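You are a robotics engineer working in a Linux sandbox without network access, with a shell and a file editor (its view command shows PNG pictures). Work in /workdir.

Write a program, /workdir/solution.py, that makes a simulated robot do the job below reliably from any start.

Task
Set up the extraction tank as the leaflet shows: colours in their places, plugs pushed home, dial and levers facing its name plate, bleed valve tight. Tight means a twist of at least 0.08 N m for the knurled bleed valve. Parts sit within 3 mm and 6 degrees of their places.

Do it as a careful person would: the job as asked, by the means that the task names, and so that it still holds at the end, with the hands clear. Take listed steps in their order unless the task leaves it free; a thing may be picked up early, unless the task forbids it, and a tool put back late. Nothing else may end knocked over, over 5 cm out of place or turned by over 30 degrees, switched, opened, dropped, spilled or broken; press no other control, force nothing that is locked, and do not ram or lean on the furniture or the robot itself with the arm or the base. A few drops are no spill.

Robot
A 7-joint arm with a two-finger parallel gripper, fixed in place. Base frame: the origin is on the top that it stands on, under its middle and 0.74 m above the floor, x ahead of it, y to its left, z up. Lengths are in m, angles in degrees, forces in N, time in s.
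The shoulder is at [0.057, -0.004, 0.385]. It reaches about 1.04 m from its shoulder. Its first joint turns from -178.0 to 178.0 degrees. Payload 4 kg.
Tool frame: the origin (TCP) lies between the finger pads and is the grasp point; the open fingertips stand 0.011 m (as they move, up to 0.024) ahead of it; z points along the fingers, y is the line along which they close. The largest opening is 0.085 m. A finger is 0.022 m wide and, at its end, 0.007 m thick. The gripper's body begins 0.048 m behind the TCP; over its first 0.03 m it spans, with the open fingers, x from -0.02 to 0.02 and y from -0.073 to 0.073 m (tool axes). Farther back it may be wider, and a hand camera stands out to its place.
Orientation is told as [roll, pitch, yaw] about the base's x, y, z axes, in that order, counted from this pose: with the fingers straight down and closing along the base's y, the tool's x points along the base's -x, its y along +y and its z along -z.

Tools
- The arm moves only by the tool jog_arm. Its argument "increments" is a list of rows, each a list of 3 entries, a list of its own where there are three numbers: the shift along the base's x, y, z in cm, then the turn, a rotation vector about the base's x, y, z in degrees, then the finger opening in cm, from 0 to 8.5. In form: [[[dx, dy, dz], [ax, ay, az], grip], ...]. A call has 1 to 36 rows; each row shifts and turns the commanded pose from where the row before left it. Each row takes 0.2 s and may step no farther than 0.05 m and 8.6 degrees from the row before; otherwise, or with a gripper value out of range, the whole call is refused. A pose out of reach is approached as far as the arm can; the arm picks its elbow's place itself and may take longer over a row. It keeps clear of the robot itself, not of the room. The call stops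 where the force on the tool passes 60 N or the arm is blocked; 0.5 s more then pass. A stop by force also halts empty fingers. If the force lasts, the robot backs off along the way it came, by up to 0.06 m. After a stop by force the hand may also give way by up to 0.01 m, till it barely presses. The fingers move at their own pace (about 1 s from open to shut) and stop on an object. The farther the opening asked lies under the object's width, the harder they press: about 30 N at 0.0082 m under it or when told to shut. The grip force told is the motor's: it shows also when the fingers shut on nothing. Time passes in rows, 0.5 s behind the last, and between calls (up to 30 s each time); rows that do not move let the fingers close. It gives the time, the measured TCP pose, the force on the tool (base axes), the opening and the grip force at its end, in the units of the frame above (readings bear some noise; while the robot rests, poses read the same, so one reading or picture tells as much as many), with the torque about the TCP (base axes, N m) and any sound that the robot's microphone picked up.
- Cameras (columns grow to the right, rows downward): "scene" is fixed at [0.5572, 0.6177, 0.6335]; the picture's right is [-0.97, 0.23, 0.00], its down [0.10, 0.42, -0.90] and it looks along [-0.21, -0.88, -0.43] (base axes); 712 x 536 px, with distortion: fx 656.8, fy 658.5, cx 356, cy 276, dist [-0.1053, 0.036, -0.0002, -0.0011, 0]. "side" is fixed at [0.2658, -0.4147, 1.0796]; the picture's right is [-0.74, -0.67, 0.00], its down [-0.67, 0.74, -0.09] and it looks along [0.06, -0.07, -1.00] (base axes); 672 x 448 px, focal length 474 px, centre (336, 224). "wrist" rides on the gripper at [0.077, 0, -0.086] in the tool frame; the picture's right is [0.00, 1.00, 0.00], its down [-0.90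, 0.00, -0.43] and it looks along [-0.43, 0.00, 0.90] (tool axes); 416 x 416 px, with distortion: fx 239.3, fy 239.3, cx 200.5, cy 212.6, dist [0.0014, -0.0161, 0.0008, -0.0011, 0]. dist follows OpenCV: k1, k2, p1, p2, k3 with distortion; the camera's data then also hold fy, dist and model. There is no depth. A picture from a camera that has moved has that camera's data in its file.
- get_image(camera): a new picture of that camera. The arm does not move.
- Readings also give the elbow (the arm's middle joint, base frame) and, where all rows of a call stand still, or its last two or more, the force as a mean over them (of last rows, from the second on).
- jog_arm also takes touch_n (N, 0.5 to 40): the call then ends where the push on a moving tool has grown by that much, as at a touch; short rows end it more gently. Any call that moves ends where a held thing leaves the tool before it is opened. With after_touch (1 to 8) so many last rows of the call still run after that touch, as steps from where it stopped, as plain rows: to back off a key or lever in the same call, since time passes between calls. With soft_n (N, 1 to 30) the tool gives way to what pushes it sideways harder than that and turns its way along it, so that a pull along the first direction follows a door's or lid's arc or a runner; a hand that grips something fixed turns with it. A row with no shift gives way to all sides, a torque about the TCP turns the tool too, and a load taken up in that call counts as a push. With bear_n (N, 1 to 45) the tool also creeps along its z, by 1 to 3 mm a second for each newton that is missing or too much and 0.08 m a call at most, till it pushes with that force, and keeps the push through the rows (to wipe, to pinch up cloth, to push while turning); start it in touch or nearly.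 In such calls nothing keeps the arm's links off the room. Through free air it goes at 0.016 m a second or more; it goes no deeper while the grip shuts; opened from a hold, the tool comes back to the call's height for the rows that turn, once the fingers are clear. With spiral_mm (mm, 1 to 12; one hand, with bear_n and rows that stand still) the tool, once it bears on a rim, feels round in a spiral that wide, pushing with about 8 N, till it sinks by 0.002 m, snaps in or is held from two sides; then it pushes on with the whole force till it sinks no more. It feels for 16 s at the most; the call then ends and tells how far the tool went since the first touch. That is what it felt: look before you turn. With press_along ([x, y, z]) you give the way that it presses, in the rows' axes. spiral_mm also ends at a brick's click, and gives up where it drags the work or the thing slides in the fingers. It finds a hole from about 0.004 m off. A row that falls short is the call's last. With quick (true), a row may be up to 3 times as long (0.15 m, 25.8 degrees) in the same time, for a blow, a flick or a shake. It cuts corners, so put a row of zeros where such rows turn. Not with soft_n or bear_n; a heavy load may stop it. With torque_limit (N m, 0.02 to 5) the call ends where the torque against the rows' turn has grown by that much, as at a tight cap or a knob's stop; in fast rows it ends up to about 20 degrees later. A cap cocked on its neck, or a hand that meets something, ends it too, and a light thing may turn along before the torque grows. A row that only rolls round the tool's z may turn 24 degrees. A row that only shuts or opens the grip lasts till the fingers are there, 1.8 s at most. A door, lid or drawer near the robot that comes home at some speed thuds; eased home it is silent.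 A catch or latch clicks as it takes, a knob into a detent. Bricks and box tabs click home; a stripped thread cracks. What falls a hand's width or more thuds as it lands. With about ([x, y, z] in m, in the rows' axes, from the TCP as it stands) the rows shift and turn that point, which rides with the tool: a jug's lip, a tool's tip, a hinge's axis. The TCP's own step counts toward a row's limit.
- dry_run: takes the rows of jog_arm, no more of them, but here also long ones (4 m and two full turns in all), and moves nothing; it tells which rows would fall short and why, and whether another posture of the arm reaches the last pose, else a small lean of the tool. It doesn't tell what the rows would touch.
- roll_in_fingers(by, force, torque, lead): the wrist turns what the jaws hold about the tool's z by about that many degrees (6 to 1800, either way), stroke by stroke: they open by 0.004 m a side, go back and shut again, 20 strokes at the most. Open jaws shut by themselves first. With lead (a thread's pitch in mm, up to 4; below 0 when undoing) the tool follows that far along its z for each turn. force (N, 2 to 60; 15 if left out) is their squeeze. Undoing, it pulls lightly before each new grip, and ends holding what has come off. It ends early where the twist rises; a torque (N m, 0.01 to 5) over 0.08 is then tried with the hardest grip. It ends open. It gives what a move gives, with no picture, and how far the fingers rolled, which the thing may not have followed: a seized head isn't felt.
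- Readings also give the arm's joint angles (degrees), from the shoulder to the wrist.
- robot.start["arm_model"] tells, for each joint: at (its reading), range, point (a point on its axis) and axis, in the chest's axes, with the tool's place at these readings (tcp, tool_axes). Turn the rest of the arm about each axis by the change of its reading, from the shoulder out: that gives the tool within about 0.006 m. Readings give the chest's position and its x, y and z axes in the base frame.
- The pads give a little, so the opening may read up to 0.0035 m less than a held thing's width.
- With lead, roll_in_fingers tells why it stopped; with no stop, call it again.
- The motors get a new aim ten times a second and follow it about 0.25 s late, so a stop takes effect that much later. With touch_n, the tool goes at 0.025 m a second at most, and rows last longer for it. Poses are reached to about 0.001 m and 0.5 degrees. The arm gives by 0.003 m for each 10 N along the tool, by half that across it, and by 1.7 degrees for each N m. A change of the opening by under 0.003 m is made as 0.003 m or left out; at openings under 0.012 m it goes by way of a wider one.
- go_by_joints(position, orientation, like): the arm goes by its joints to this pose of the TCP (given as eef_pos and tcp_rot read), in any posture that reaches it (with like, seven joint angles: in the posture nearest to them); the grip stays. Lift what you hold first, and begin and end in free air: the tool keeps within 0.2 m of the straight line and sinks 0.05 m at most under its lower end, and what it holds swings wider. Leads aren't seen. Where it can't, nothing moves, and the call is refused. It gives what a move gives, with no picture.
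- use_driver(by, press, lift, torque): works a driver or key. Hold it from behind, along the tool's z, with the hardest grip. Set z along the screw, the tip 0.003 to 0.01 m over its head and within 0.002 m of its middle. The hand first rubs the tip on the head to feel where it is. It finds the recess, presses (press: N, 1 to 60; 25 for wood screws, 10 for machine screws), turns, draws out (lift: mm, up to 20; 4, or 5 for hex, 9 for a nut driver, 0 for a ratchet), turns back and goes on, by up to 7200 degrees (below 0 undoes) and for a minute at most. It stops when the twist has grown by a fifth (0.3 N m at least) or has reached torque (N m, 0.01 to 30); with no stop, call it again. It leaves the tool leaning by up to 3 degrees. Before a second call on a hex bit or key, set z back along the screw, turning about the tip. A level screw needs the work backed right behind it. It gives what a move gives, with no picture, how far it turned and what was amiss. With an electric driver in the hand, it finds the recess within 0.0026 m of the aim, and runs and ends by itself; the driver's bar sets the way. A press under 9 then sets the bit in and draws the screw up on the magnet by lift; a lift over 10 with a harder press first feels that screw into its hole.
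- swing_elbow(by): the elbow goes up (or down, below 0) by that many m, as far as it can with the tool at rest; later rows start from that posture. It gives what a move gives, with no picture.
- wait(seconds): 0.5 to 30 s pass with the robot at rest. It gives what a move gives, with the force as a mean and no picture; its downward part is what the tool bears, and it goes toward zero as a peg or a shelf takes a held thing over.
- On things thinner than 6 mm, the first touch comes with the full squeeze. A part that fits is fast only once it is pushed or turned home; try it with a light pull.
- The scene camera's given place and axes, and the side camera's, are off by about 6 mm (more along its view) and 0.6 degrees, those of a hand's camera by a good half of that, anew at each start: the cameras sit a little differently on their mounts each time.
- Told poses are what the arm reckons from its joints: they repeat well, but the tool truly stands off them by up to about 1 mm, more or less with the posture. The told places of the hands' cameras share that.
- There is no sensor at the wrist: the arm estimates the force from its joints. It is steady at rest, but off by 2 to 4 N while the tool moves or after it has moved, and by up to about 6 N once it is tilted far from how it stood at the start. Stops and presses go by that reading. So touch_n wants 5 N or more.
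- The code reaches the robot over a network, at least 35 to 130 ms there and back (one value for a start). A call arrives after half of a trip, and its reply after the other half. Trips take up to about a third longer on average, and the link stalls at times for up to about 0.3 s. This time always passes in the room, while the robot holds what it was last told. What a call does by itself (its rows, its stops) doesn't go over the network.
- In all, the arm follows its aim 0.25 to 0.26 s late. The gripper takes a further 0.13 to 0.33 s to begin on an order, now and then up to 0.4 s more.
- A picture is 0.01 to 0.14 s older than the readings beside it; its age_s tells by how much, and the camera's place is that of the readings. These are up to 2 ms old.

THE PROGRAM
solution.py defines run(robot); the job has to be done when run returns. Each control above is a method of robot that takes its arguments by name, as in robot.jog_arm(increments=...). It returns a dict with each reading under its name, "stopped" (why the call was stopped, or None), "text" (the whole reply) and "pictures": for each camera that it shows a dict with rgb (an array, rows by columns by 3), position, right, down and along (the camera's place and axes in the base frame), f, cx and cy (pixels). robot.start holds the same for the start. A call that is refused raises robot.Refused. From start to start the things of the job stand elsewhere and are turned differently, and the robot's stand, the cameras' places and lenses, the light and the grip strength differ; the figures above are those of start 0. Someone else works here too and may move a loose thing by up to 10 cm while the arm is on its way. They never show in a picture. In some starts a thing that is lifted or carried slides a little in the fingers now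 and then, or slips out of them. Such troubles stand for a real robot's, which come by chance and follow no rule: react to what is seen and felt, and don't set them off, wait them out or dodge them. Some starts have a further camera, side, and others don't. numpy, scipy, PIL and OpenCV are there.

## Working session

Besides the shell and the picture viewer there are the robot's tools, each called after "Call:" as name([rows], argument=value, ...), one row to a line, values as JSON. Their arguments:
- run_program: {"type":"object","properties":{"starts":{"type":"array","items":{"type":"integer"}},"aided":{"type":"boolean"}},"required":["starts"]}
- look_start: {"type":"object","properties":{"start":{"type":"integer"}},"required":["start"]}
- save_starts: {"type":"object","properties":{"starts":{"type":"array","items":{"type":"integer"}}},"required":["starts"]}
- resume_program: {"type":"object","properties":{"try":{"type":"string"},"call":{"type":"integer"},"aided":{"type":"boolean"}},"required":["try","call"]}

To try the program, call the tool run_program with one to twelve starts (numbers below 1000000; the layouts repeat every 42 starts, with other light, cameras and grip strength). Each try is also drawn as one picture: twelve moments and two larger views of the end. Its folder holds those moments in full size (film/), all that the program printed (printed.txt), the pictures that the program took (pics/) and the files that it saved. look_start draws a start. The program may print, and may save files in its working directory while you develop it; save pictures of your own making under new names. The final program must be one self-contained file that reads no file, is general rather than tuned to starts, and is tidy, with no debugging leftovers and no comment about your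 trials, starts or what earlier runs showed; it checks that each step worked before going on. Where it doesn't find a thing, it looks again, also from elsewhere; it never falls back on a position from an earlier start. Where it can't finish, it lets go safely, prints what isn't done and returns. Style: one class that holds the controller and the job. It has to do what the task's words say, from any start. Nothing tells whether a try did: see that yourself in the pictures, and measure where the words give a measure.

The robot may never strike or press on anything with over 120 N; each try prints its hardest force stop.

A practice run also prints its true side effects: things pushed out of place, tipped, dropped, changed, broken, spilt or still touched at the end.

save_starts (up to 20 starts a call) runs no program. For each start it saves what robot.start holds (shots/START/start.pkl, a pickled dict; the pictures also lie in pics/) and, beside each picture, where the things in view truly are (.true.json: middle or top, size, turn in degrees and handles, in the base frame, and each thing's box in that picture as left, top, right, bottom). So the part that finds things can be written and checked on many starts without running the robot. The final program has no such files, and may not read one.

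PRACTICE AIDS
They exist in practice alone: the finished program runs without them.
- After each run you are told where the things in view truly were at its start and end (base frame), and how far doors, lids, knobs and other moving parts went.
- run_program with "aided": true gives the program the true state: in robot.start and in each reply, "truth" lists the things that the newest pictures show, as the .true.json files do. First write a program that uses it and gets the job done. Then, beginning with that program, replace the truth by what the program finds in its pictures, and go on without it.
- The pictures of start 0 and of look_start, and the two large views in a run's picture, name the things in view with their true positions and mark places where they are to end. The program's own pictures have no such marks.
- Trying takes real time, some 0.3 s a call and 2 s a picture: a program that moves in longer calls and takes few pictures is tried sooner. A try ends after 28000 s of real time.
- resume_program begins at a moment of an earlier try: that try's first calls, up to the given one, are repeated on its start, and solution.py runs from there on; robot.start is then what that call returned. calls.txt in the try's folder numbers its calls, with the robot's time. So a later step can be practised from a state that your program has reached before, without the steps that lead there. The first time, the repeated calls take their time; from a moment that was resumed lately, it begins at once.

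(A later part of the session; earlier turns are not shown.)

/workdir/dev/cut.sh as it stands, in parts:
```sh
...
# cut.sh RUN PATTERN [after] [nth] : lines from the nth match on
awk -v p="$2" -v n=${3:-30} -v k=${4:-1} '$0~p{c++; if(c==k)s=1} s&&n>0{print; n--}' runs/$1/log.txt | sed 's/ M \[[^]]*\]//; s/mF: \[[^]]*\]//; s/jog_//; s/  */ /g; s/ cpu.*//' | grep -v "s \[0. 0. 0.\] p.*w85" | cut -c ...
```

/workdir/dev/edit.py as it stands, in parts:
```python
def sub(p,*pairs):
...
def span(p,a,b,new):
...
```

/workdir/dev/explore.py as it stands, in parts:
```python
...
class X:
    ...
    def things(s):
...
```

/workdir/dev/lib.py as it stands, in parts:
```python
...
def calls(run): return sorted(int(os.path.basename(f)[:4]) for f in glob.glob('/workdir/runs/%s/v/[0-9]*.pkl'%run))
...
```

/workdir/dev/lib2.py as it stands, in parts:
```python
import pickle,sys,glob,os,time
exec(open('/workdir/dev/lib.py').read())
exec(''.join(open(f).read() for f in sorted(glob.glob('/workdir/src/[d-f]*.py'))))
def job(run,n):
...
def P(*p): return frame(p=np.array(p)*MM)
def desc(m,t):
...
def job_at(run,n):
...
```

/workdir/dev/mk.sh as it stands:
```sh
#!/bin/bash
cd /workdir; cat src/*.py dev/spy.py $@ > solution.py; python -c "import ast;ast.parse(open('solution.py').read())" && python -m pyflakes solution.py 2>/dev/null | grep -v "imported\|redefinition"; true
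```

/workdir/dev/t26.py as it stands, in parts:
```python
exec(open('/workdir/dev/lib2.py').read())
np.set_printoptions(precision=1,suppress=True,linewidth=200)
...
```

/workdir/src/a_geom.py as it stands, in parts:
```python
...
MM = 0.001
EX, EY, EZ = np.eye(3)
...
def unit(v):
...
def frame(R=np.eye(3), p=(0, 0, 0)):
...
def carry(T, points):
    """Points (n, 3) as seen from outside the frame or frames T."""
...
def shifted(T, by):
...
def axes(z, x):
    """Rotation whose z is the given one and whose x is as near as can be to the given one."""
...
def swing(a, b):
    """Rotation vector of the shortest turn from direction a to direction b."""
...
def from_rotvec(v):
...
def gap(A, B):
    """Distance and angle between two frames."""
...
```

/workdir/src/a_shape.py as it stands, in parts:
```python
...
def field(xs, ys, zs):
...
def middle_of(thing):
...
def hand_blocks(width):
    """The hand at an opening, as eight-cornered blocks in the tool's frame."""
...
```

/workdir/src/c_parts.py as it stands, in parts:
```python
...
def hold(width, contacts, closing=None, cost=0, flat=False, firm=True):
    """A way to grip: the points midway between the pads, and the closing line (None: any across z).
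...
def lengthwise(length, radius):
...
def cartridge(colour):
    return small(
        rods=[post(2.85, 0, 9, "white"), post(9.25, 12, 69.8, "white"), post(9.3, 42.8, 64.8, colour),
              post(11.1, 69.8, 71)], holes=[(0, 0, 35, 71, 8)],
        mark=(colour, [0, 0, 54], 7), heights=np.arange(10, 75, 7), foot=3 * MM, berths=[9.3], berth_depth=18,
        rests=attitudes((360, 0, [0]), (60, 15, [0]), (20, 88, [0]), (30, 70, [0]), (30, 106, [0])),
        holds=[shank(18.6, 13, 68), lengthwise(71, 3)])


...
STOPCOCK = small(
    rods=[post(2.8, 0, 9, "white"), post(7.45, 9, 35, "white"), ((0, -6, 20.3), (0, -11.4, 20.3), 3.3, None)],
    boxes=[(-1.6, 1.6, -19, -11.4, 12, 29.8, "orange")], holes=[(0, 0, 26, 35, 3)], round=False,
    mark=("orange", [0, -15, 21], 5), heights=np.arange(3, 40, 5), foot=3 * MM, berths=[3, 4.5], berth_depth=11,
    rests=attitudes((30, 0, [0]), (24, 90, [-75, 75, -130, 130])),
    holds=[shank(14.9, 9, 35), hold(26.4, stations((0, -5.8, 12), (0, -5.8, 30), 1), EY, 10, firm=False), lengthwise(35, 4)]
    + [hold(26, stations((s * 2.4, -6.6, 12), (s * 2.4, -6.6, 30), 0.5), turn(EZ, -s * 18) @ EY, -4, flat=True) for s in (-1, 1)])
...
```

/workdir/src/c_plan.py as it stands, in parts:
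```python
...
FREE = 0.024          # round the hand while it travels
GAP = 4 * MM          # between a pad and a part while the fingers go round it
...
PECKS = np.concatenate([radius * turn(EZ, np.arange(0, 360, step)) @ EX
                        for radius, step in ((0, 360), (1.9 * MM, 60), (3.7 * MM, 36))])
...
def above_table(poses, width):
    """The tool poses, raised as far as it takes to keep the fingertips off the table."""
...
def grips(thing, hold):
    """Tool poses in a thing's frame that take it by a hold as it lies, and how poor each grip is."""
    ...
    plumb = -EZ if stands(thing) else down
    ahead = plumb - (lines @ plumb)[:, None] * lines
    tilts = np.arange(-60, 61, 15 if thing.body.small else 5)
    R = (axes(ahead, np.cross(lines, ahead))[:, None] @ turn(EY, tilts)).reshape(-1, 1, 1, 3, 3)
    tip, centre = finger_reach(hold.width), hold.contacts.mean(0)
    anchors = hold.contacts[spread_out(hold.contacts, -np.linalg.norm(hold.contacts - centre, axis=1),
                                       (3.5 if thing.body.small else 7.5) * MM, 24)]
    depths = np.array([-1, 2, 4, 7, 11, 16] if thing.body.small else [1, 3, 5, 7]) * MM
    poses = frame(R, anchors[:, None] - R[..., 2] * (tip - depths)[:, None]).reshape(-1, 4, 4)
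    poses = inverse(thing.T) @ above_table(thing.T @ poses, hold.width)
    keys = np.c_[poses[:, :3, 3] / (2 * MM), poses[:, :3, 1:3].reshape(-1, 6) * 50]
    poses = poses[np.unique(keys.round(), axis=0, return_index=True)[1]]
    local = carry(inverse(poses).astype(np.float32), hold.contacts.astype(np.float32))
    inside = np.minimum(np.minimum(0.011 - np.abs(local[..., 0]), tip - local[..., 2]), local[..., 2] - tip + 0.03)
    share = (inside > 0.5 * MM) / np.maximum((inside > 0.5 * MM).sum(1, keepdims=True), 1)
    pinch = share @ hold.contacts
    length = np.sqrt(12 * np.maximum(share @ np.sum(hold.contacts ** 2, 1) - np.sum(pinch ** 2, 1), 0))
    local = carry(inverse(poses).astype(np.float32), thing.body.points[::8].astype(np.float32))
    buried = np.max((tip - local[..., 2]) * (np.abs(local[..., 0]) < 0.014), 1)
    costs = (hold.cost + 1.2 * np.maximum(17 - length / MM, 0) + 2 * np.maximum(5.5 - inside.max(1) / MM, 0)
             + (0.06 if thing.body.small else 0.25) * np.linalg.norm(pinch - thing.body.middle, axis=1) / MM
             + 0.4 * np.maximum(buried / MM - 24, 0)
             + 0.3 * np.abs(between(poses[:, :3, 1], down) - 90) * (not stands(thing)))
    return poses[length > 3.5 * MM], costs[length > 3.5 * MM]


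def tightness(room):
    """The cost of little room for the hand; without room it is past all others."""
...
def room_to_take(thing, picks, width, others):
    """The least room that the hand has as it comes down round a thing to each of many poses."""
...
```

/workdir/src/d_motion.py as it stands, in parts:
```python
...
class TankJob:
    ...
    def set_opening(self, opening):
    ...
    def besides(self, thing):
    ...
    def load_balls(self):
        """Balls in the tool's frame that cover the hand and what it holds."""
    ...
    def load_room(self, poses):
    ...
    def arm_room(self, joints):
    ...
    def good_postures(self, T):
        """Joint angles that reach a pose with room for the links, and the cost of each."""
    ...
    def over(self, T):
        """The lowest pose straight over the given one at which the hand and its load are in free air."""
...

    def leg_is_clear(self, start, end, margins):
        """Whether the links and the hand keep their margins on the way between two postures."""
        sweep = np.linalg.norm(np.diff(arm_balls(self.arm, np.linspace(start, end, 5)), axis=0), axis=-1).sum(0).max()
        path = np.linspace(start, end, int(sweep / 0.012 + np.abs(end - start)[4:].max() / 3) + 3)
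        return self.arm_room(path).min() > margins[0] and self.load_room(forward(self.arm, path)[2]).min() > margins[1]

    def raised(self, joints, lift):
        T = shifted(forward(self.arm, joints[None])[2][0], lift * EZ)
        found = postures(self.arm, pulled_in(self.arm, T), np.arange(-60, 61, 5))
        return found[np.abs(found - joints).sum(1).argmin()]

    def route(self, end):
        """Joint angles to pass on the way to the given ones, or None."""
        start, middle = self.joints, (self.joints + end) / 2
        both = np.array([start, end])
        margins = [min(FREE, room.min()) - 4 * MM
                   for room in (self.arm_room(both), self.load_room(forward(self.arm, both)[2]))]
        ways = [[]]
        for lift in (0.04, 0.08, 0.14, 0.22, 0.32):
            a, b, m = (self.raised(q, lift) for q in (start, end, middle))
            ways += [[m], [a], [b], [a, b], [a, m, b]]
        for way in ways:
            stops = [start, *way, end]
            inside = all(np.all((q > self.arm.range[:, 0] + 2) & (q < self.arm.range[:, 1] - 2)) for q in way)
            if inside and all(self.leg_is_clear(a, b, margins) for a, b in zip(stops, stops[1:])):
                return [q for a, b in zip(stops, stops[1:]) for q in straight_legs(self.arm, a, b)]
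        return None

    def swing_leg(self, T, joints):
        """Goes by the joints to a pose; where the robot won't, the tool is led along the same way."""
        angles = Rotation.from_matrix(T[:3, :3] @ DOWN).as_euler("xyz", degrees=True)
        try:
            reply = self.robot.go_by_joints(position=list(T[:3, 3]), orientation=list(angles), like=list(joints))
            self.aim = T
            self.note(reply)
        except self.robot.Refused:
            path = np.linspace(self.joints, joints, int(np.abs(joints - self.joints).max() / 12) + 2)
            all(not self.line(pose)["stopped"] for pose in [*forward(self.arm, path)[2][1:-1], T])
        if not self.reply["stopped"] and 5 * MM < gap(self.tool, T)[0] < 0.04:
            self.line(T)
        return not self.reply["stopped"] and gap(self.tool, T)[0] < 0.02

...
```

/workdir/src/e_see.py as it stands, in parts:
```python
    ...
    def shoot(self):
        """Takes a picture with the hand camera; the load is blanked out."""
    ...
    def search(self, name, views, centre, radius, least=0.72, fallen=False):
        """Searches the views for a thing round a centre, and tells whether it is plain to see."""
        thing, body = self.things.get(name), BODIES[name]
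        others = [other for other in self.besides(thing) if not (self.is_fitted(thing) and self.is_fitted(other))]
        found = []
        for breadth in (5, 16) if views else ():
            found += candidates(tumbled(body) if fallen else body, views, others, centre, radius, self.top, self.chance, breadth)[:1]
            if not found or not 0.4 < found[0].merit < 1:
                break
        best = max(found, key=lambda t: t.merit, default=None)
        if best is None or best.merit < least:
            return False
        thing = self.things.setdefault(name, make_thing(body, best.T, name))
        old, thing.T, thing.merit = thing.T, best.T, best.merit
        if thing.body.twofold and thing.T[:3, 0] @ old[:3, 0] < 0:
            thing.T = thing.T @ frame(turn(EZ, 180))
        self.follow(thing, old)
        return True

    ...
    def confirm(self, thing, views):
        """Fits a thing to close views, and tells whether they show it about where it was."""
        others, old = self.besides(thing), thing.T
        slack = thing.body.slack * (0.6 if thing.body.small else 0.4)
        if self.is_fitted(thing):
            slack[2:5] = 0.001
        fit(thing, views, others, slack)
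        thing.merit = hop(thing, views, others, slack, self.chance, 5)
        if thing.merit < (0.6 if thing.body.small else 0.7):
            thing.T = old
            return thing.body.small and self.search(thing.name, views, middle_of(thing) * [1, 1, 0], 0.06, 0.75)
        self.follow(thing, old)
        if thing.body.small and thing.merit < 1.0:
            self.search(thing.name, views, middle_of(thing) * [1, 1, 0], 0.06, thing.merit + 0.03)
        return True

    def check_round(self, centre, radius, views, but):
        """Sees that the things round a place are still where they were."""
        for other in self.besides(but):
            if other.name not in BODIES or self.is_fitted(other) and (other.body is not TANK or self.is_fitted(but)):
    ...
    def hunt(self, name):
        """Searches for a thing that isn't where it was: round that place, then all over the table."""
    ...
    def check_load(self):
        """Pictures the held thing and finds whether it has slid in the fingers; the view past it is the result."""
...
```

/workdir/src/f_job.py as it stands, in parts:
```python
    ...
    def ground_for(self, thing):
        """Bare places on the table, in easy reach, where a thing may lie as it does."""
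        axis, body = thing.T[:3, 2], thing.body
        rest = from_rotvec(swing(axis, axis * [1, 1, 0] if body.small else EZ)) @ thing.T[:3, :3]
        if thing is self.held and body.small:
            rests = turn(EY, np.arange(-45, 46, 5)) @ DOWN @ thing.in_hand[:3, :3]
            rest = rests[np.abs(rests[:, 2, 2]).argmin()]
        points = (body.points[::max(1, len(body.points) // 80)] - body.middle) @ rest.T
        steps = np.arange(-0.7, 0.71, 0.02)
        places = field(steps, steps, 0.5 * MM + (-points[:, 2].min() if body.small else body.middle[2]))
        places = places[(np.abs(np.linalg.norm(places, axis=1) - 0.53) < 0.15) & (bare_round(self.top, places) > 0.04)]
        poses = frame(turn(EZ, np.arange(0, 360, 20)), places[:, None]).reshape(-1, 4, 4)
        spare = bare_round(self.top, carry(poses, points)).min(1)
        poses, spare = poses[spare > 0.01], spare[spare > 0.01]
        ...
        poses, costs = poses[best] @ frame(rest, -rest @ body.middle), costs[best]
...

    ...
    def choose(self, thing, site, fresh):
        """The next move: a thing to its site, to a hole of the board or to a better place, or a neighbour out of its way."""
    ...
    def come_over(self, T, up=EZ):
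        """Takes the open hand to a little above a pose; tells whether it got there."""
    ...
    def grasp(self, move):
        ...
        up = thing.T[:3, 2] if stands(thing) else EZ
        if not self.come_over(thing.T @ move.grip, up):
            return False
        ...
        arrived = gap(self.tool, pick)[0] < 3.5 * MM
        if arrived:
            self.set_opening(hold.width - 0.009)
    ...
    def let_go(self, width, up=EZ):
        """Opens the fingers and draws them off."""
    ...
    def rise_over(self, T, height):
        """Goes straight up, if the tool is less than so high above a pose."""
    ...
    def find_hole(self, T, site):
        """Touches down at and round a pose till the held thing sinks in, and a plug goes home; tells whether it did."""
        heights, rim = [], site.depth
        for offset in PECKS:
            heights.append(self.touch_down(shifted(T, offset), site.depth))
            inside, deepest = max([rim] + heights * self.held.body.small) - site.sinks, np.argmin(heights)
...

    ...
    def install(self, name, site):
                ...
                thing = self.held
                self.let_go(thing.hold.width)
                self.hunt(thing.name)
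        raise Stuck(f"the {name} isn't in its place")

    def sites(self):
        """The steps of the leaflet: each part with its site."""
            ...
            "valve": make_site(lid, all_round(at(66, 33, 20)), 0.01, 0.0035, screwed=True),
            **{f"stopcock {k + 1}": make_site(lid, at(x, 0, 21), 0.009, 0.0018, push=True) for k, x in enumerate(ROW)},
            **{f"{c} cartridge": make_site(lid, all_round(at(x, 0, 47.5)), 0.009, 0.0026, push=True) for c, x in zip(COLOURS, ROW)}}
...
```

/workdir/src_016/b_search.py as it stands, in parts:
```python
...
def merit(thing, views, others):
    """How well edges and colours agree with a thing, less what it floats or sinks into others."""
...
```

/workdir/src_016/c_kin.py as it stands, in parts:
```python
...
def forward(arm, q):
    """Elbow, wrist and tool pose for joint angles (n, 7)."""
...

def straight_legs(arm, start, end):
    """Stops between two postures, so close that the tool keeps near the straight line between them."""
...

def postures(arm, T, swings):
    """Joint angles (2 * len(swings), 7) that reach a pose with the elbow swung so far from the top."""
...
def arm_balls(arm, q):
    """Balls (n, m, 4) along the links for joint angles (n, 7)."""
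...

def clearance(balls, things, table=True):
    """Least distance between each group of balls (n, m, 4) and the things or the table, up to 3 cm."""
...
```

```bash
cd /workdir; cp -r src src_026; python - <<'E'
exec(open('dev/edit.py').read())
span('src/c_kin.py','def straight_legs','def postures','''def steered(arm, joints, place):
    """Joint angles, with the shoulder's and the elbow's changed so that the tool is at a place."""
    steps = np.eye(7)[[0, 1, 3]]
    for _ in range(8):
        here, *moved = forward(arm, np.r_[[joints], joints + steps])[2][:, :3, 3]
        change = np.linalg.lstsq((moved - here).T, place - here, rcond=0.05)[0]
        joints = np.clip(joints + np.clip(change, -12, 12) @ steps, *(arm.range + [4, -4]).T)
    return joints


def straight_legs(arm, start, end, bulge, splits=3):
    """Stops between two postures, so set that the tool keeps within so much of the straight line between them."""
    path = forward(arm, np.linspace(start, end, 9))[2][:, :3, 3]
    line = np.linspace(path[0], path[-1], 9)
    if not splits or np.linalg.norm(path - line, axis=1).max() < bulge and path[:, 2].min() > line[:, 2].min() - 0.035:
        return [end]
    middle = steered(arm, (start + end) / 2, line[4])
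    return [q for leg in ((start, middle), (middle, end)) for q in straight_legs(arm, *leg, bulge, splits - 1)]


''')
sub('src/c_kin.py',('''def clearance(balls''','''def own_room(arm, q, balls):
    """How near balls that ride with the tool come to the upper arm, for joint angles (n, 7)."""
    elbow, _, tool = forward(arm, q)
    points, axis = carry(tool, balls[:, :3]) - arm.shoulder, unit(elbow - arm.shoulder)[:, None]
    along = np.clip(np.sum(points * axis, -1, keepdims=True), -0.1, arm.upper)
    return np.min(np.linalg.norm(points - along * axis, axis=-1) - balls[:, 3], 1) - 0.065


def clearance(balls'''))
span('src/d_motion.py','        return self.arm_room(path).min() > margins[0]','    def raised','''        return (self.arm_room(path).min() > margins[0] and self.load_room(forward(self.arm, path)[2]).min() > margins[1]
                and own_room(self.arm, path, self.load_balls()[::10]).min() > 0.01)

''')
span('src/d_motion.py','    def route','    def swing_leg','''    def route(self, end):
        """Joint angles to pass on the way to the given ones, or None; a load keeps near the straight line."""
        both = np.array([self.joints, end])
        tools = forward(self.arm, both)[2]
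        margins = [min(FREE, room.min()) - 4 * MM for room in (self.arm_room(both), self.load_room(tools))]
        ways = [[]]
        for lift in (0.04, 0.08, 0.14, 0.22, 0.32):
            a, b = (self.raised(q, lift) for q in both)
            m = steered(self.arm, both.mean(0), tools[:, :3, 3].mean(0) + lift * EZ)
            ways += [[m], [a], [b], [a, b]]
        for way in ways:
            if np.all(np.abs(np.reshape(way, (-1, 7)) - self.arm.range.mean(1)) < np.ptp(self.arm.range, axis=1) / 2 - 2):
                stops = [q for leg in zip([self.joints, *way], [*way, end])
                         for q in straight_legs(self.arm, *leg, 0.06 if self.held else 0.15)]
                if all(self.leg_is_clear(*leg, margins) for leg in zip([self.joints, *stops], stops)):
                    return stops
        return None

''')
E
cat dev/edit.py; cat > dev/t29.py <<'E'
"""routes between consecutive pictures"""
SRC=__import__('sys').argv[1]
exec(open('/workdir/dev/lib2.py').read().replace("open('/workdir/dev/lib.py').read()","open('/workdir/dev/lib.py').read().replace('/src/','/%s/'%SRC)").replace('/workdir/src/[','/workdir/%s/['%SRC))
np.set_printoptions(precision=2,suppress=True,linewidth=200)
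R=[]
for run in sys.argv[2:]:
    C=calls(run); prev=None
    for n in C:
        if n<30: continue
        j=job_at(run,n)
        if prev is not None and (prev.held is None)==(j.held is None) and np.abs(prev.joints-j.joints).max()>(30 if j.held else 120):
            a=prev
            s=a.over(shifted(a.aim,0.035*EZ*bool(a.held))); q=postures(a.arm,s,np.arange(-60,61,2)); a.joints=q[np.abs(q-a.joints).sum(1).argmin()]
            e=a.over(j.aim); ends,costs=a.good_postures(e); t0=time.time()
            routes=(a.route(end) for end in ends[np.argsort(costs+0.15*np.abs(ends-a.joints).max(1))[:4]]); st=next(filter(None,routes),None)
            dt=time.time()-t0
            if st is None: R.append([bool(a.held),1,0,0,0,dt]); print('fail',run,n,len(ends),a.joints,j.joints); prev=job_at(run,n); continue
            path=np.concatenate([np.linspace(p,q,12) for p,q in zip([a.joints]+st,st)]); P=forward(a.arm,path)[2][:,:3,3]
            u=unit((P[-1]-P[0])[:2]); al=np.clip((P[:,:2]-P[0,:2])@u,0,np.linalg.norm((P[-1]-P[0])[:2])); side=np.linalg.norm(P[:,:2]-P[0,:2]-al[:,None]*u,axis=1).max()
            R.append([bool(a.held),0,len(st),side,P[:,2].max()-max(P[0,2],P[-1,2]),dt])
        prev=job_at(run,n)
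R=np.array(R,float)
for h in (0,1):
    r=R[R[:,0]==h]; print('held' if h else 'empty',len(r),'fail',r[:,1].sum(),'legs',r[:,2].mean().round(2),'side',np.percentile(r[:,3],[50,90,100]),'rise',np.percentile(r[:,4],[50,90,100]),'time',r[:,5].mean().round(2),r[:,5].max().round(1))
E
export OMP_NUM_THREADS=1; RUNS=$(cd runs; ls -d 026*); (python dev/t29.py src_026 $RUNS > /tmp/a.txt 2>&1 &  python dev/t29.py src $RUNS > /tmp/b.txt 2>&1; wait); tail -8 /tmp/a.txt /tmp/b.txt
```

```text
def sub(p,*pairs):
    s=open(p).read()
    for a,b in pairs:
        assert s.count(a)==1,(p,a,s.count(a))
        s=s.replace(a,b)
    open(p,'w').write(s)
def span(p,a,b,new):
    s=open(p).read(); i=s.index(a); k=s.index(b,i) if b else len(s); open(p,'w').write(s[:i]+new+s[k:])tail: option used in invalid context -- 8
```

```bash
cd /workdir; for f in /tmp/a.txt /tmp/b.txt; do tail -n 8 $f | cut -c1-220; echo; done
```

```text
empty 180 fail 0.0 legs 1.67 side [0.03 0.13 0.23] rise [0.   0.05 0.25] time 0.07 0.5
held 159 fail 0.0 legs 2.06 side [0.02 0.08 0.18] rise [0.   0.08 0.22] time 0.13 1.2

empty 180 fail 0.0 legs 1.62 side [0.02 0.09 0.13] rise [0.   0.04 0.22] time 0.07 0.4
held 159 fail 0.0 legs 2.13 side [0.01 0.04 0.06] rise [0.01 0.08 0.17] time 0.1 0.5
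```

```bash
cd /workdir; python - <<'E'
exec(open('dev/edit.py').read())
span('src/d_motion.py','    def leg_is_clear','    def raised','''    def rooms(self, path):
        """The least room that the links and the hand have in many postures, and that between the two."""
        return np.array([self.arm_room(path).min(), self.load_room(forward(self.arm, path)[2]).min(),
                         own_room(self.arm, path, self.load_balls()[::10]).min()])

    def leg_is_clear(self, start, end, margins):
        """Whether the links and the hand keep their margins on the way between two postures."""
        sweep = np.linalg.norm(np.diff(arm_balls(self.arm, np.linspace(start, end, 5)), axis=0), axis=-1).sum(0).max()
        return np.all(self.rooms(np.linspace(start, end, int(sweep / 0.012 + np.abs(end - start)[4:].max() / 3) + 3)) > margins)

''')
sub('src/d_motion.py',('''        tools = forward(self.arm, both)[2]
        margins = [min(FREE, room.min()) - 4 * MM for room in (self.arm_room(both), self.load_room(tools))]
        ways = [[]]
''','''        halfway = forward(self.arm, both)[2][:, :3, 3].mean(0)
        margins, ways = np.minimum(self.rooms(both), FREE) - 4 * MM, [[]]
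'''),("tools[:, :3, 3].mean(0) + lift * EZ","halfway + lift * EZ"))
sub('src/e_see.py',('''        if thing.body.twofold and thing.T[:3, 0] @ old[:3, 0] < 0:
''','''        if thing.body.round:
            thing.T = frame(from_rotvec(swing(old[:3, 2], best.T[:3, 2])) @ old[:3, :3], best.T[:3, 3])
        if thing.body.twofold and thing.T[:3, 0] @ old[:3, 0] < 0:
'''),('''thing.merit + 0.03)
        return True
''','''thing.merit + 0.03)
        lowest = carry(thing.T, thing.body.points)[:, 2].min()
        if thing.body.small and abs(lowest) < 2.5 * MM:
            thing.T = shifted(thing.T, -lowest * EZ)
        return True
'''))
sub('src/c_parts.py',("lengthwise(71, 3)","lengthwise(71, 2)"),("lengthwise(35, 4)","lengthwise(35, 2)"))
sub('src/c_plan.py',('''    poses = frame(R, anchors[:, None] - R[..., 2] * (tip - depths)[:, None]).reshape(-1, 4, 4)
''','''    offsets = field(np.array([0, -7, 7] if hold.closing is EZ else [0]) * MM, 0, tip - depths)
    poses = frame(R, anchors[:, None] - (R @ offsets[..., None])[..., 0]).reshape(-1, 4, 4)
'''),('''    return poses[length > 3.5 * MM], costs[length > 3.5 * MM]
''','''    sure = (length > min(3.5 * MM, np.ptp(hold.contacts, axis=0).max())) & (inside.max(1) > 3.2 * MM)
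    return poses[sure], costs[sure]
'''))
span('src/f_job.py','        if not self.come_over(thing.T @ move.grip, up):','        if arrived:','''        planned = thing.T @ move.grip
        if not self.come_over(planned, up):
            return False
        view = self.shoot()
        there = self.confirm(thing, self.close_views + [view]) and merit(thing, [view], self.besides(thing)) > 0.45
        pick = thing.T @ move.grip
        if not there or np.any(np.greater(gap(planned, pick), (4 * MM if thing.body.small else 6 * MM, 9))):
            return False
        if hold.flat:
            pick = frame(axes(pick[:3, 2], np.cross(pick[:3, 1] * [1, 1, 0], pick[:3, 2])), pick[:3, 3] - 3 * MM * EZ)
        pick = above_table(pick, hold.width)
        self.set_opening(hold.width + 2 * GAP)
        self.line(shifted(pick, 0.015 * up))
        self.line(shifted(pick, -4 * MM * hold.flat * EZ), 2 * MM, touch_n=8 if hold.flat else 10)
        arrived = gap(self.tool, pick)[0] < 3.5 * MM
''')
sub('src/f_job.py',("0.009, 0.0018, push=True","0.0085, 0.0013, push=True"),
('''        heights, rim = [], site.depth
        for offset in PECKS:
''','''        heights, rim, grip = [], site.depth, self.held.in_hand
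        for offset in PECKS:
            if len(heights) in (1, 7):
                self.rise_over(T, site.depth + 0.02)
                self.check_load()
                if gap(grip, self.held.in_hand)[0] > 1.5 * MM:
                    return False
'''),('''                self.let_go(thing.hold.width)
                self.hunt(thing.name)
''','''                self.let_go(thing.hold.width)
                thing.T = shifted(thing.T, -middle_of(thing)[2] * EZ)
                self.hunt(thing.name)
'''))
E
sed -n 1,106p src/a_geom.py | grep -A8 "def swing\|def gap"; cat > dev/t30.py <<'E'
"""t30.py RUN:snap:name ... plan again after a snapshot"""
exec(open('/workdir/dev/lib2.py').read())
for s in sys.argv[1:]:
    run,n,name=s.split(':'); j=job_at(run,max(c for c in calls(run) if c<=int(n))); t=j.things[name]; t0=time.time()
    low=carry(t.T,t.body.points)[:,2].min()
    if abs(low)<2.5*MM: t.T=shifted(t.T,-low*EZ)
    m=j.choose(t,j.sites()[name],True); print(s,desc(m,t),m and 'flat'*m.hold.flat,m and 'tipz %.1f'%(carry(m.thing.T@m.grip,hand_blocks(m.hold.width)[:2].reshape(-1,3))[:,2].min()/MM),'%.1fs'%(time.time()-t0))
E
python dev/t30.py "026_start1:552:stopcock 2" "026_start27:289:stopcock 1" "026_start36:415:stopcock 1" "026_start8:627:stopcock 3" "026_start34:492:stopcock 1" "026_start34:634:stopcock 2"  "026_start8:565:stopcock 3"
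```

```text
def swing(a, b):
    """Rotation vector of the shortest turn from direction a to direction b."""
    return unit(np.cross(a, b)) * between(a, b)[..., None]


def from_rotvec(v):
    return Rotation.from_rotvec(v, degrees=True).as_matrix()


def gap(A, B):
    """Distance and angle between two frames."""
    return (np.linalg.norm(A[:3, 3] - B[:3, 3]),
            np.linalg.norm(rotvec(A[:3, :3] @ B[:3, :3].T)))


def lean_and_yaw(R):
    """A tool orientation as a lean from straight down (rotation vector) and a yaw."""
    lean = swing(-EZ, R[..., :, 2])
026_start1:552:stopcock 2 stopcock 2 > ground cost 42.0 w35.0 pick15 place15 cam+ tip [-1.3 11.8 17.5]  tipz 0.0 1.8s
026_start27:289:stopcock 1 stopcock 1 > ground cost 37.0 w35.0 pick15 place15 cam- tip [ -1.1 -11.7  17.6]  tipz 0.0 1.4s
026_start36:415:stopcock 1 stopcock 1 > ground cost 49.5 w35.0 pick15 place15 cam- tip [-2.  -0.4 17.5]  tipz 2.6 3.0s
026_start8:627:stopcock 3 stopcock 3 > ground cost 45.8 w35.0 pick15 place15 cam- tip [ 3.7  9.9 17.5]  tipz 0.0 4.5s
026_start34:492:stopcock 1 stopcock 1 > ground cost 11.4 w26.0 pick0 place2 cam+ tip [-6.  -7.7 13.8] flat tipz -0.0 2.1s
026_start34:634:stopcock 2 stopcock 2 > ground cost 46.3 w35.0 pick15 place15 cam- tip [ -1.6 -11.7  17.3]  tipz -0.0 3.4s
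026_start8:565:stopcock 3 blue cartridge > board cost 30.8 w18.6 pick47 place43 cam- tip [ 1.   1.  31.1]  tipz 0.0 6.1s
```

```bash
cd /workdir; grep -B8 "take False" runs/026_start34/log.txt | grep -c choose; awk '/SNAP 624/{s=1} s' runs/026_start34/log.txt | grep "choose" | head -4; cat > dev/t31.py <<'E'
exec(open('/workdir/dev/lib2.py').read())
np.set_printoptions(precision=1,suppress=True,linewidth=200)
j=job_at('026_start34',634); t=j.things['stopcock 2']; print(t.T[2,:3], carry(t.T,t.body.points)[:,2].min()/MM)
for h in t.body.holds:
    p,c=grips(t,h)
    if len(p):
        r=room_to_take(t,t.T@p,h.width,j.besides(t)); tot=c+tightness(r); k=tot.argmin(); print(h.width,h.flat,len(p),c.min().round(1),'best',tot[k].round(1),(r[k]/MM).round(1))
    else: print(h.width,h.flat,'none')
E
python dev/t31.py
```

```text
0
 choose stopcock 2  -> ground cost 33.6 w26.4 pick15 place15 cam+ tip [-1.4 -5.6 21.5]
 choose stopcock 2  -> ground cost 31.9 w26.4 pick14 place14 cam- tip [-1.5 -5.7 21.5]
 choose stopcock 2 flat -> ground cost 22.8 w26.0 pick15 place16 cam+ tip [-2.7 -6.7  9.6]
 choose stopcock 2 flat -> board cost 25.5 w26.0 pick45 place44 cam- tip [ 0.6 -5.8 18.5]
[ 1.   0.3 -0. ] 0.19818984572796128
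0.0149 False 914 0.3 best 999.3 -3.0
0.0264 False none
0.035 False 156 25.2 best 31.2 3.4
0.026000000000000002 True 4 4.5 best 1003.5 -1.8
0.026000000000000002 True none
```

```bash
cd /workdir; dev/mk.sh
```

```text
(no output)
```

Call:
run_program(starts=[8], aided=true)

```text
start 8: the program ran to its end; ended at 1651 s after 901 calls; force stops 0; side effects: none; picture: runs/027_start8/film.png
truly, at the start (base frame, m): extraction tank middle [0.666, -0.164, 0.036], turned -15.0 degrees; white tube rack middle [0.896, -0.294, 0.021], turned 143.0 degrees; teal tank lid middle [0.797, -0.39, 0.021], turned 146.0 degrees; red collection tube middle [0.456, 0.101, 0.009], turned -136.0 degrees; yellow collection tube middle [0.353, -0.061, 0.025], turned -137.0 degrees; blue collection tube middle [0.488, -0.106, 0.031], turned 135.0 degrees; vacuum gauge middle [0.643, 0.054, 0.013], turned 41.0 degrees; knurled bleed valve middle [0.544, 0.078, 0.024], turned 135.0 degrees; white stopcock middle [0.594, 0.102, 0.006], turned -125.0 degrees; red sorbent cartridge middle [0.368, 0.013, 0.01], turned 174.0 degrees; white stopcock middle [0.412, -0.096, 0.011], turned -155.0 degrees; yellow sorbent cartridge middle [0.47, -0.05, 0.046], turned -16.0 degrees; white stopcock middle [0.507, 0.116, 0.007], turned -140.0 degrees; blue sorbent cartridge middle [0.439, -0.138, 0.01], turned -128.0 degrees; cartridge board middle [0.513, -0.01, 0.012], turned 135.0 degrees
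truly, at the end (base frame, m): extraction tank middle [0.666, -0.164, 0.036], turned -15.0 degrees; white tube rack middle [0.667, -0.163, 0.025], turned 165.0 degrees; teal tank lid middle [0.667, -0.164, 0.08], turned -15.0 degrees; red collection tube middle [0.623, -0.15, 0.039], turned -39.0 degrees; yellow collection tube middle [0.667, -0.163, 0.039], turned -143.0 degrees; blue collection tube middle [0.711, -0.175, 0.039], turned 129.0 degrees; vacuum gauge middle [0.612, -0.115, 0.118], turned -14.0 degrees; knurled bleed valve middle [0.739, -0.15, 0.099], turned 130.0 degrees; white stopcock middle [0.665, -0.17, 0.104], turned -15.0 degrees; red sorbent cartridge middle [0.368, 0.013, 0.01], turned 174.0 degrees; white stopcock middle [0.38, 0.12, 0.011], turned -55.0 degrees; yellow sorbent cartridge middle [0.471, -0.051, 0.046], turned -16.0 degrees; white stopcock middle [0.621, -0.158, 0.104], turned -15.0 degrees; blue sorbent cartridge middle [0.418, -0.036, 0.042], turned 91.0 degrees; cartridge board middle [0.513, -0.011, 0.012], turned 135.0 degrees
Not done: the stopcock 3 isn't in its place. Not fitted: red cartridge, yellow cartridge, blue cartridge, stopcock 3.
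```

```bash
cd /workdir; python dev/rep.py 027 v
```

```text
027_start8 901 calls 1651s Not done: the stopcock 3 isn't in its place. 
  survey: 
  rack@28: >gr(-0) >ta(-0)
  rtu@86: P>ra@128(24 24 1)
  ytu@135: >ra(-0)
  btu@169: >ra(1)
  lid@200: slid6/1(e1)@218 >gr(0) >ta(0)
  gauge@256: >gr(-1) >li(1)
  valve@320: P>li@362(8 9 9 3)
  s1@366: >bo(-2) P>li@456(9x 6..9)
  s2@460: >gr(-0) >bo(-2) P>li@549(8 9 6)
  s3@555: >bca:bo(-2) >gr(-0) >gr(-0) >gr(-0) >gr(-0) >gr(-0) >gr(0) >gr(-0) >gr(0) >gr(0) >gr(-0) >gr(-0) >gr(0) >gr(0)
```

```bash
cd /workdir; awk '/install stopcock 3/{s=1} s' runs/027_start8/log.txt | grep "choose\|SNAP.*locate stop\|  grip" | cut -c1-130 | head -30; grep "SNAP.*install\|SNAP.*end" runs/027_start8/log.txt | tr '\n' ';'; ls -l --time-style=full-iso runs/027_start8/v | awk 'NR%25==2{print $7,$9}' | cut -c1-8,19- | tr '\n' ';'
```

```text
SNAP 555 locate stopcock 3 cpu 228
 choose blue cartridge  -> board cost 31.3 w18.6 pick47 place44 cam- tip [-0.1  1.5 35.1]
 choose blue cartridge  -> board cost 31.3 w18.6 pick47 place44 cam- tip [-0.1  1.5 35.1]
 choose blue cartridge  -> board cost 31.3 w18.6 pick47 place43 cam- tip [-0.1  1.6 35.1]
  grip 574 90 err [ 1.2 -1.   0.4] tilt 88/88 yaw 61.3/-128.0
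SNAP 596 locate stopcock 3 cpu 267
 choose stopcock 3  -> ground cost 36.1 w35.0 pick15 place15 cam- tip [ 3.5 10.  17.4]
  grip 609 86 err [-0.1  0.1  0. ] tilt 91/91 yaw -153.7/-155.0
SNAP 624 locate stopcock 3 cpu 273
 choose none
 choose stopcock 3  -> ground cost 30.7 w35.0 pick15 place15 cam- tip [-3.5  2.  17.5]
  grip 635 73 err [-0.3  1.2  0.8] tilt 91/90 yaw -55.1/-56.0
SNAP 647 locate stopcock 3 cpu 276
 choose none
 choose stopcock 3  -> ground cost 30.8 w35.0 pick15 place15 cam- tip [-3.4  2.  17.5]
  grip 658 77 err [0.1 1.3 0.9] tilt 91/90 yaw -54.3/-56.0
SNAP 670 locate stopcock 3 cpu 279
 choose none
 choose stopcock 3  -> ground cost 30.9 w35.0 pick15 place15 cam- tip [-3.4  2.1 17.5]
  grip 681 71 err [-0.1  1.   0.1] tilt 91/91 yaw -53.9/-55.0
SNAP 693 locate stopcock 3 cpu 282
 choose none
 choose stopcock 3  -> ground cost 31.0 w35.0 pick15 place15 cam- tip [-3.4  2.  17.5]
  grip 704 74 err [ 0.5  0.2 -0.3] tilt 91/89 yaw -53.9/-57.0
SNAP 716 locate stopcock 3 cpu 285
 choose none
 choose stopcock 3  -> ground cost 30.9 w35.0 pick15 place15 cam- tip [-3.4  2.  17.5]
  grip 727 75 err [0. 1. 1.] tilt 91/89 yaw -54.3/-57.0
SNAP 739 locate stopcock 3 cpu 288
 choose none
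SNAP 28 install rack cpu 100;SNAP 86 install red tube cpu 107;SNAP 135 install yellow tube cpu 129;SNAP 169 install blue tube cpu 147;SNAP 200 install lid cpu 173;SNAP 256 install gauge cpu 177;SNAP 320 install valve cpu 211;SNAP 366 install stopcock 1 cpu 214;SNAP 460 install stopcock 2 cpu 222;SNAP 555 install stopcock 3 cpu 228;SNAP 901 end cpu 309;17:24:09 0003.pkl;17:30:53 0089.pkl;17:37:47 0202.pkl;17:43:35 0320.pkl;17:52:36 0465.pkl;17:59:19 0593.pkl;18:04:00 0704.pkl;18:08:04 0819.pkl;17:42:44 m0302.pkl;17:30:09 s0074.pkl;17:49:00 s0386.pkl;18:04:23 s0716.pkl;
```

```bash
cd /workdir; cat > dev/pecks.sh <<'E'
#!/bin/bash
# pecks.sh RUN PATTERN n
grep "install\|choose\|  grip\|load\|peck\|touch_up [lrt]\|goal\|touch=8\| put" runs/$1/log.txt | awk -v p="$2" '$0~p{s=1} s{print}' | awk '/touch=8/{match($0,/p \[[^]]*\]/); p=substr($0,RSTART+2,RLENGTH-2); next} /peck/{printf "%s %s; ",$2,p; next}{print}' | sed 's/  */ /g' | cut -c1-400 | head -${3:-14}
E
chmod +x dev/pecks.sh; dev/pecks.sh 027_start8 "install valve" 34
```

```text
SNAP 320 install valve cpu 211
 choose valve -> lid cost 7.0 w25.4 pick1 place0 cam+ tip [ 0. -0. 15.5]
 grip 332 63 err [-0.4 0. -0.7] tilt 2/0 yaw 127.1/135.0
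 touch_up lid [-0.7 -0. ] sup 0.69 err [ 0.4 0.1 -0. ] tilt 0/0 yaw -15.2/-15.0
 load 340 0.72 slid [0. 0. 0.] [0. 0. 0.] err [-0.3 0.4 -0.2] tilt 0/2 yaw 119.6/127.0
 touch_up lid [0. 0.1] sup 0.70 err [ 0.4 0.2 -0. ] tilt 0/0 yaw -15.1/-15.0
 goal [ 738.2 -149.3 124.5]
8.0 [ 738.5 -149.4 132.5]; load 345 0.72 slid [0. 0. 0.] [0. 0. 0.] err [-0.8 0.4 -0.2] tilt 0/2 yaw 119.6/127.0
9.4 [ 740.1 -149.4 133.9]; 9.1 [ 739.3 -148.2 133.6]; 2.7 [ 737.3 -148.2 127.2]; put True
 touch_up tank [0.3 0.8] sup 0.42 err [ 0.3 0.6 -0. ] tilt 0/0 yaw -15.2/-15.0
 touch_up lid [-0.3 -0.5] sup 0.66 err [ 0.5 0.5 -0. ] tilt 0/0 yaw -15.1/-15.0
SNAP 366 install stopcock 1 cpu 214
 choose stopcock 1 flat -> board cost 33.2 w26.0 pick60 place34 cam- tip [ 2. -5.5 15.2]
 grip 379 79 err [ 0.6 -0.5 0.3] tilt 94/94 yaw -145.7/-140.0
 load 386 0.64 slid [0. 0. 0.] [0. 0. 0.] err [1. 0.5 0.2] tilt 0/1 yaw -45.0/-50.0
 goal [504.3 30.2 50.3]
-1.8 [504.1 30.1 48.5]; put True
 choose stopcock 1 -> lid cost 2.4 w14.9 pick0 place0 cam- tip [-0. 0. 14.5]
 grip 404 48 err [ 0.6 0.2 -0.3] tilt 1/0 yaw -50.0/-50.0
 touch_up lid [ 0.4 -0.2] sup 0.73 err [ 0.9 0.3 -0. ] tilt 0/0 yaw -15.1/-15.0
 load 412 0.72 slid [0. 0. 0.] [0. 0. 0.] err [-0.2 0.8 0.4] tilt 0/1 yaw -15.3/-16.0
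 touch_up lid [0.1 0.4] sup 0.64 err [ 1. 0.6 -0. ] tilt 0/0 yaw -15.1/-15.0
 goal [ 622.7 -151.4 124.4]
7.2 [ 622.3 -151.8 131.6]; load 417 0.72 slid [0. 0. 0.] [0. 0. 0.] err [0.2 0.5 0.5] tilt 0/1 yaw -15.3/-16.0
8.3 [ 624.3 -150.8 132.7]; 7.3 [ 623. -150.6 131.7]; 7.4 [ 621.9 -150.5 131.8]; 7.2 [ 621.9 -151.3 131.6]; 8.9 [ 622.4 -152.2 133.3]; 7.6 [ 622.6 -151.4 132. ]; 8.8 [ 623.2 -152. 133.2]; 6.1 [ 621. -151.3 130.5]; put True
 touch_up lid [-0.7 0.7] sup 0.69 err [ 1.3 0.3 -0. ] tilt 0/0 yaw -15.3/-15.0
SNAP 460 install stopcock 2 cpu 222
 choose stopcock 2 -> ground cost 26.9 w35.0 pick1 place0 cam+ tip [-3.8 -1.2 17.5]
 grip 472 71 err [-0. -0.1 0.3] tilt 89/89 yaw -122.2/-123.0
 load 477 0.81 slid [0. 0. 0.] [0. 0. 0.] err [-0.3 0.5 0.9] tilt 90/90 yaw -145.4/-146.0
 goal [524.5 183.4 26.6]
-0.1 [524.3 184. 26.5]; put True
 choose stopcock 2 -> board cost 42.0 w14.9 pick45 place44 cam+ tip [ 0.2 0.1 28.1]
 grip 496 58 err [ 0.4 -0.3 0.9] tilt 91/90 yaw -147.9/-142.0
```

```bash
cd /workdir; python - <<'E'
exec(open('dev/edit.py').read())
sub('src/f_job.py',('''        """Bare places on the table, in easy reach, where a thing may lie as it does."""''','''        """Bare places on the table, in easy reach, where a thing may lie as it does; a raised lever is laid down."""'''),
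('''        if thing is self.held and body.small:
''','''        if body is STOPCOCK and -0.96 < rest[2, 1] < -0.2:
            rest = axes(rest[:, 2], np.cross(unit(rest[:, 1] * [1, 1, 0]) + 0.33 * EZ, rest[:, 2]))
        if thing is self.held and body.small:
'''))
E
python dev/t30.py "027_start8:603:stopcock 3" "027_start8:632:stopcock 3"; for r in runs/0{1,2}*; do [ -d $r/v ] && ls $r/v/s*.pkl >/dev/null 2>&1 && echo -n "$(basename $r) "; done; grep -n "def axes" -A6 src/a_geom.py
```

```text
027_start8:603:stopcock 3 stopcock 3 > ground cost 55.3 w35.0 pick15 place48 cam- tip [-1.3  4.9 17.7]  tipz -0.0 2.5s
027_start8:632:stopcock 3 stopcock 3 > ground cost 37.4 w35.0 pick45 place18 cam- tip [-3.2 -3.8 17.5]  tipz 0.0 1.3s
011_start0 011_start21 012_start2 012_start27 013_start2 013_start27 014_start0 014_start1 014_start13 014_start17 014_start2 014_start21 014_start24 014_start27 014_start34 014_start5 014_start7 014_start9 016_start0 016_start22 017_start22 018_start22 019_start22 020_start22 021_start22 022_start22 023_start0 023_start7 024_start1 024_start13 024_start17 024_start21 024_start27 024_start3 024_start34 024_start36 024_start5 024_start8 025_start5 026_start1 026_start13 026_start17 026_start21 026_start27 026_start34 026_start36 026_start8 027_start8 62:def axes(z, x):
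63-    """Rotation whose z is the given one and whose x is as near as can be to the given one."""
64-    z = unit(z)
65-    y = unit(np.cross(z, x))
66-    return np.stack([np.cross(y, z), y, np.broadcast_to(z, y.shape)], -1)
67-
68-
```

```bash
cd /workdir; dev/mk.sh
```

```text
(no output)
```

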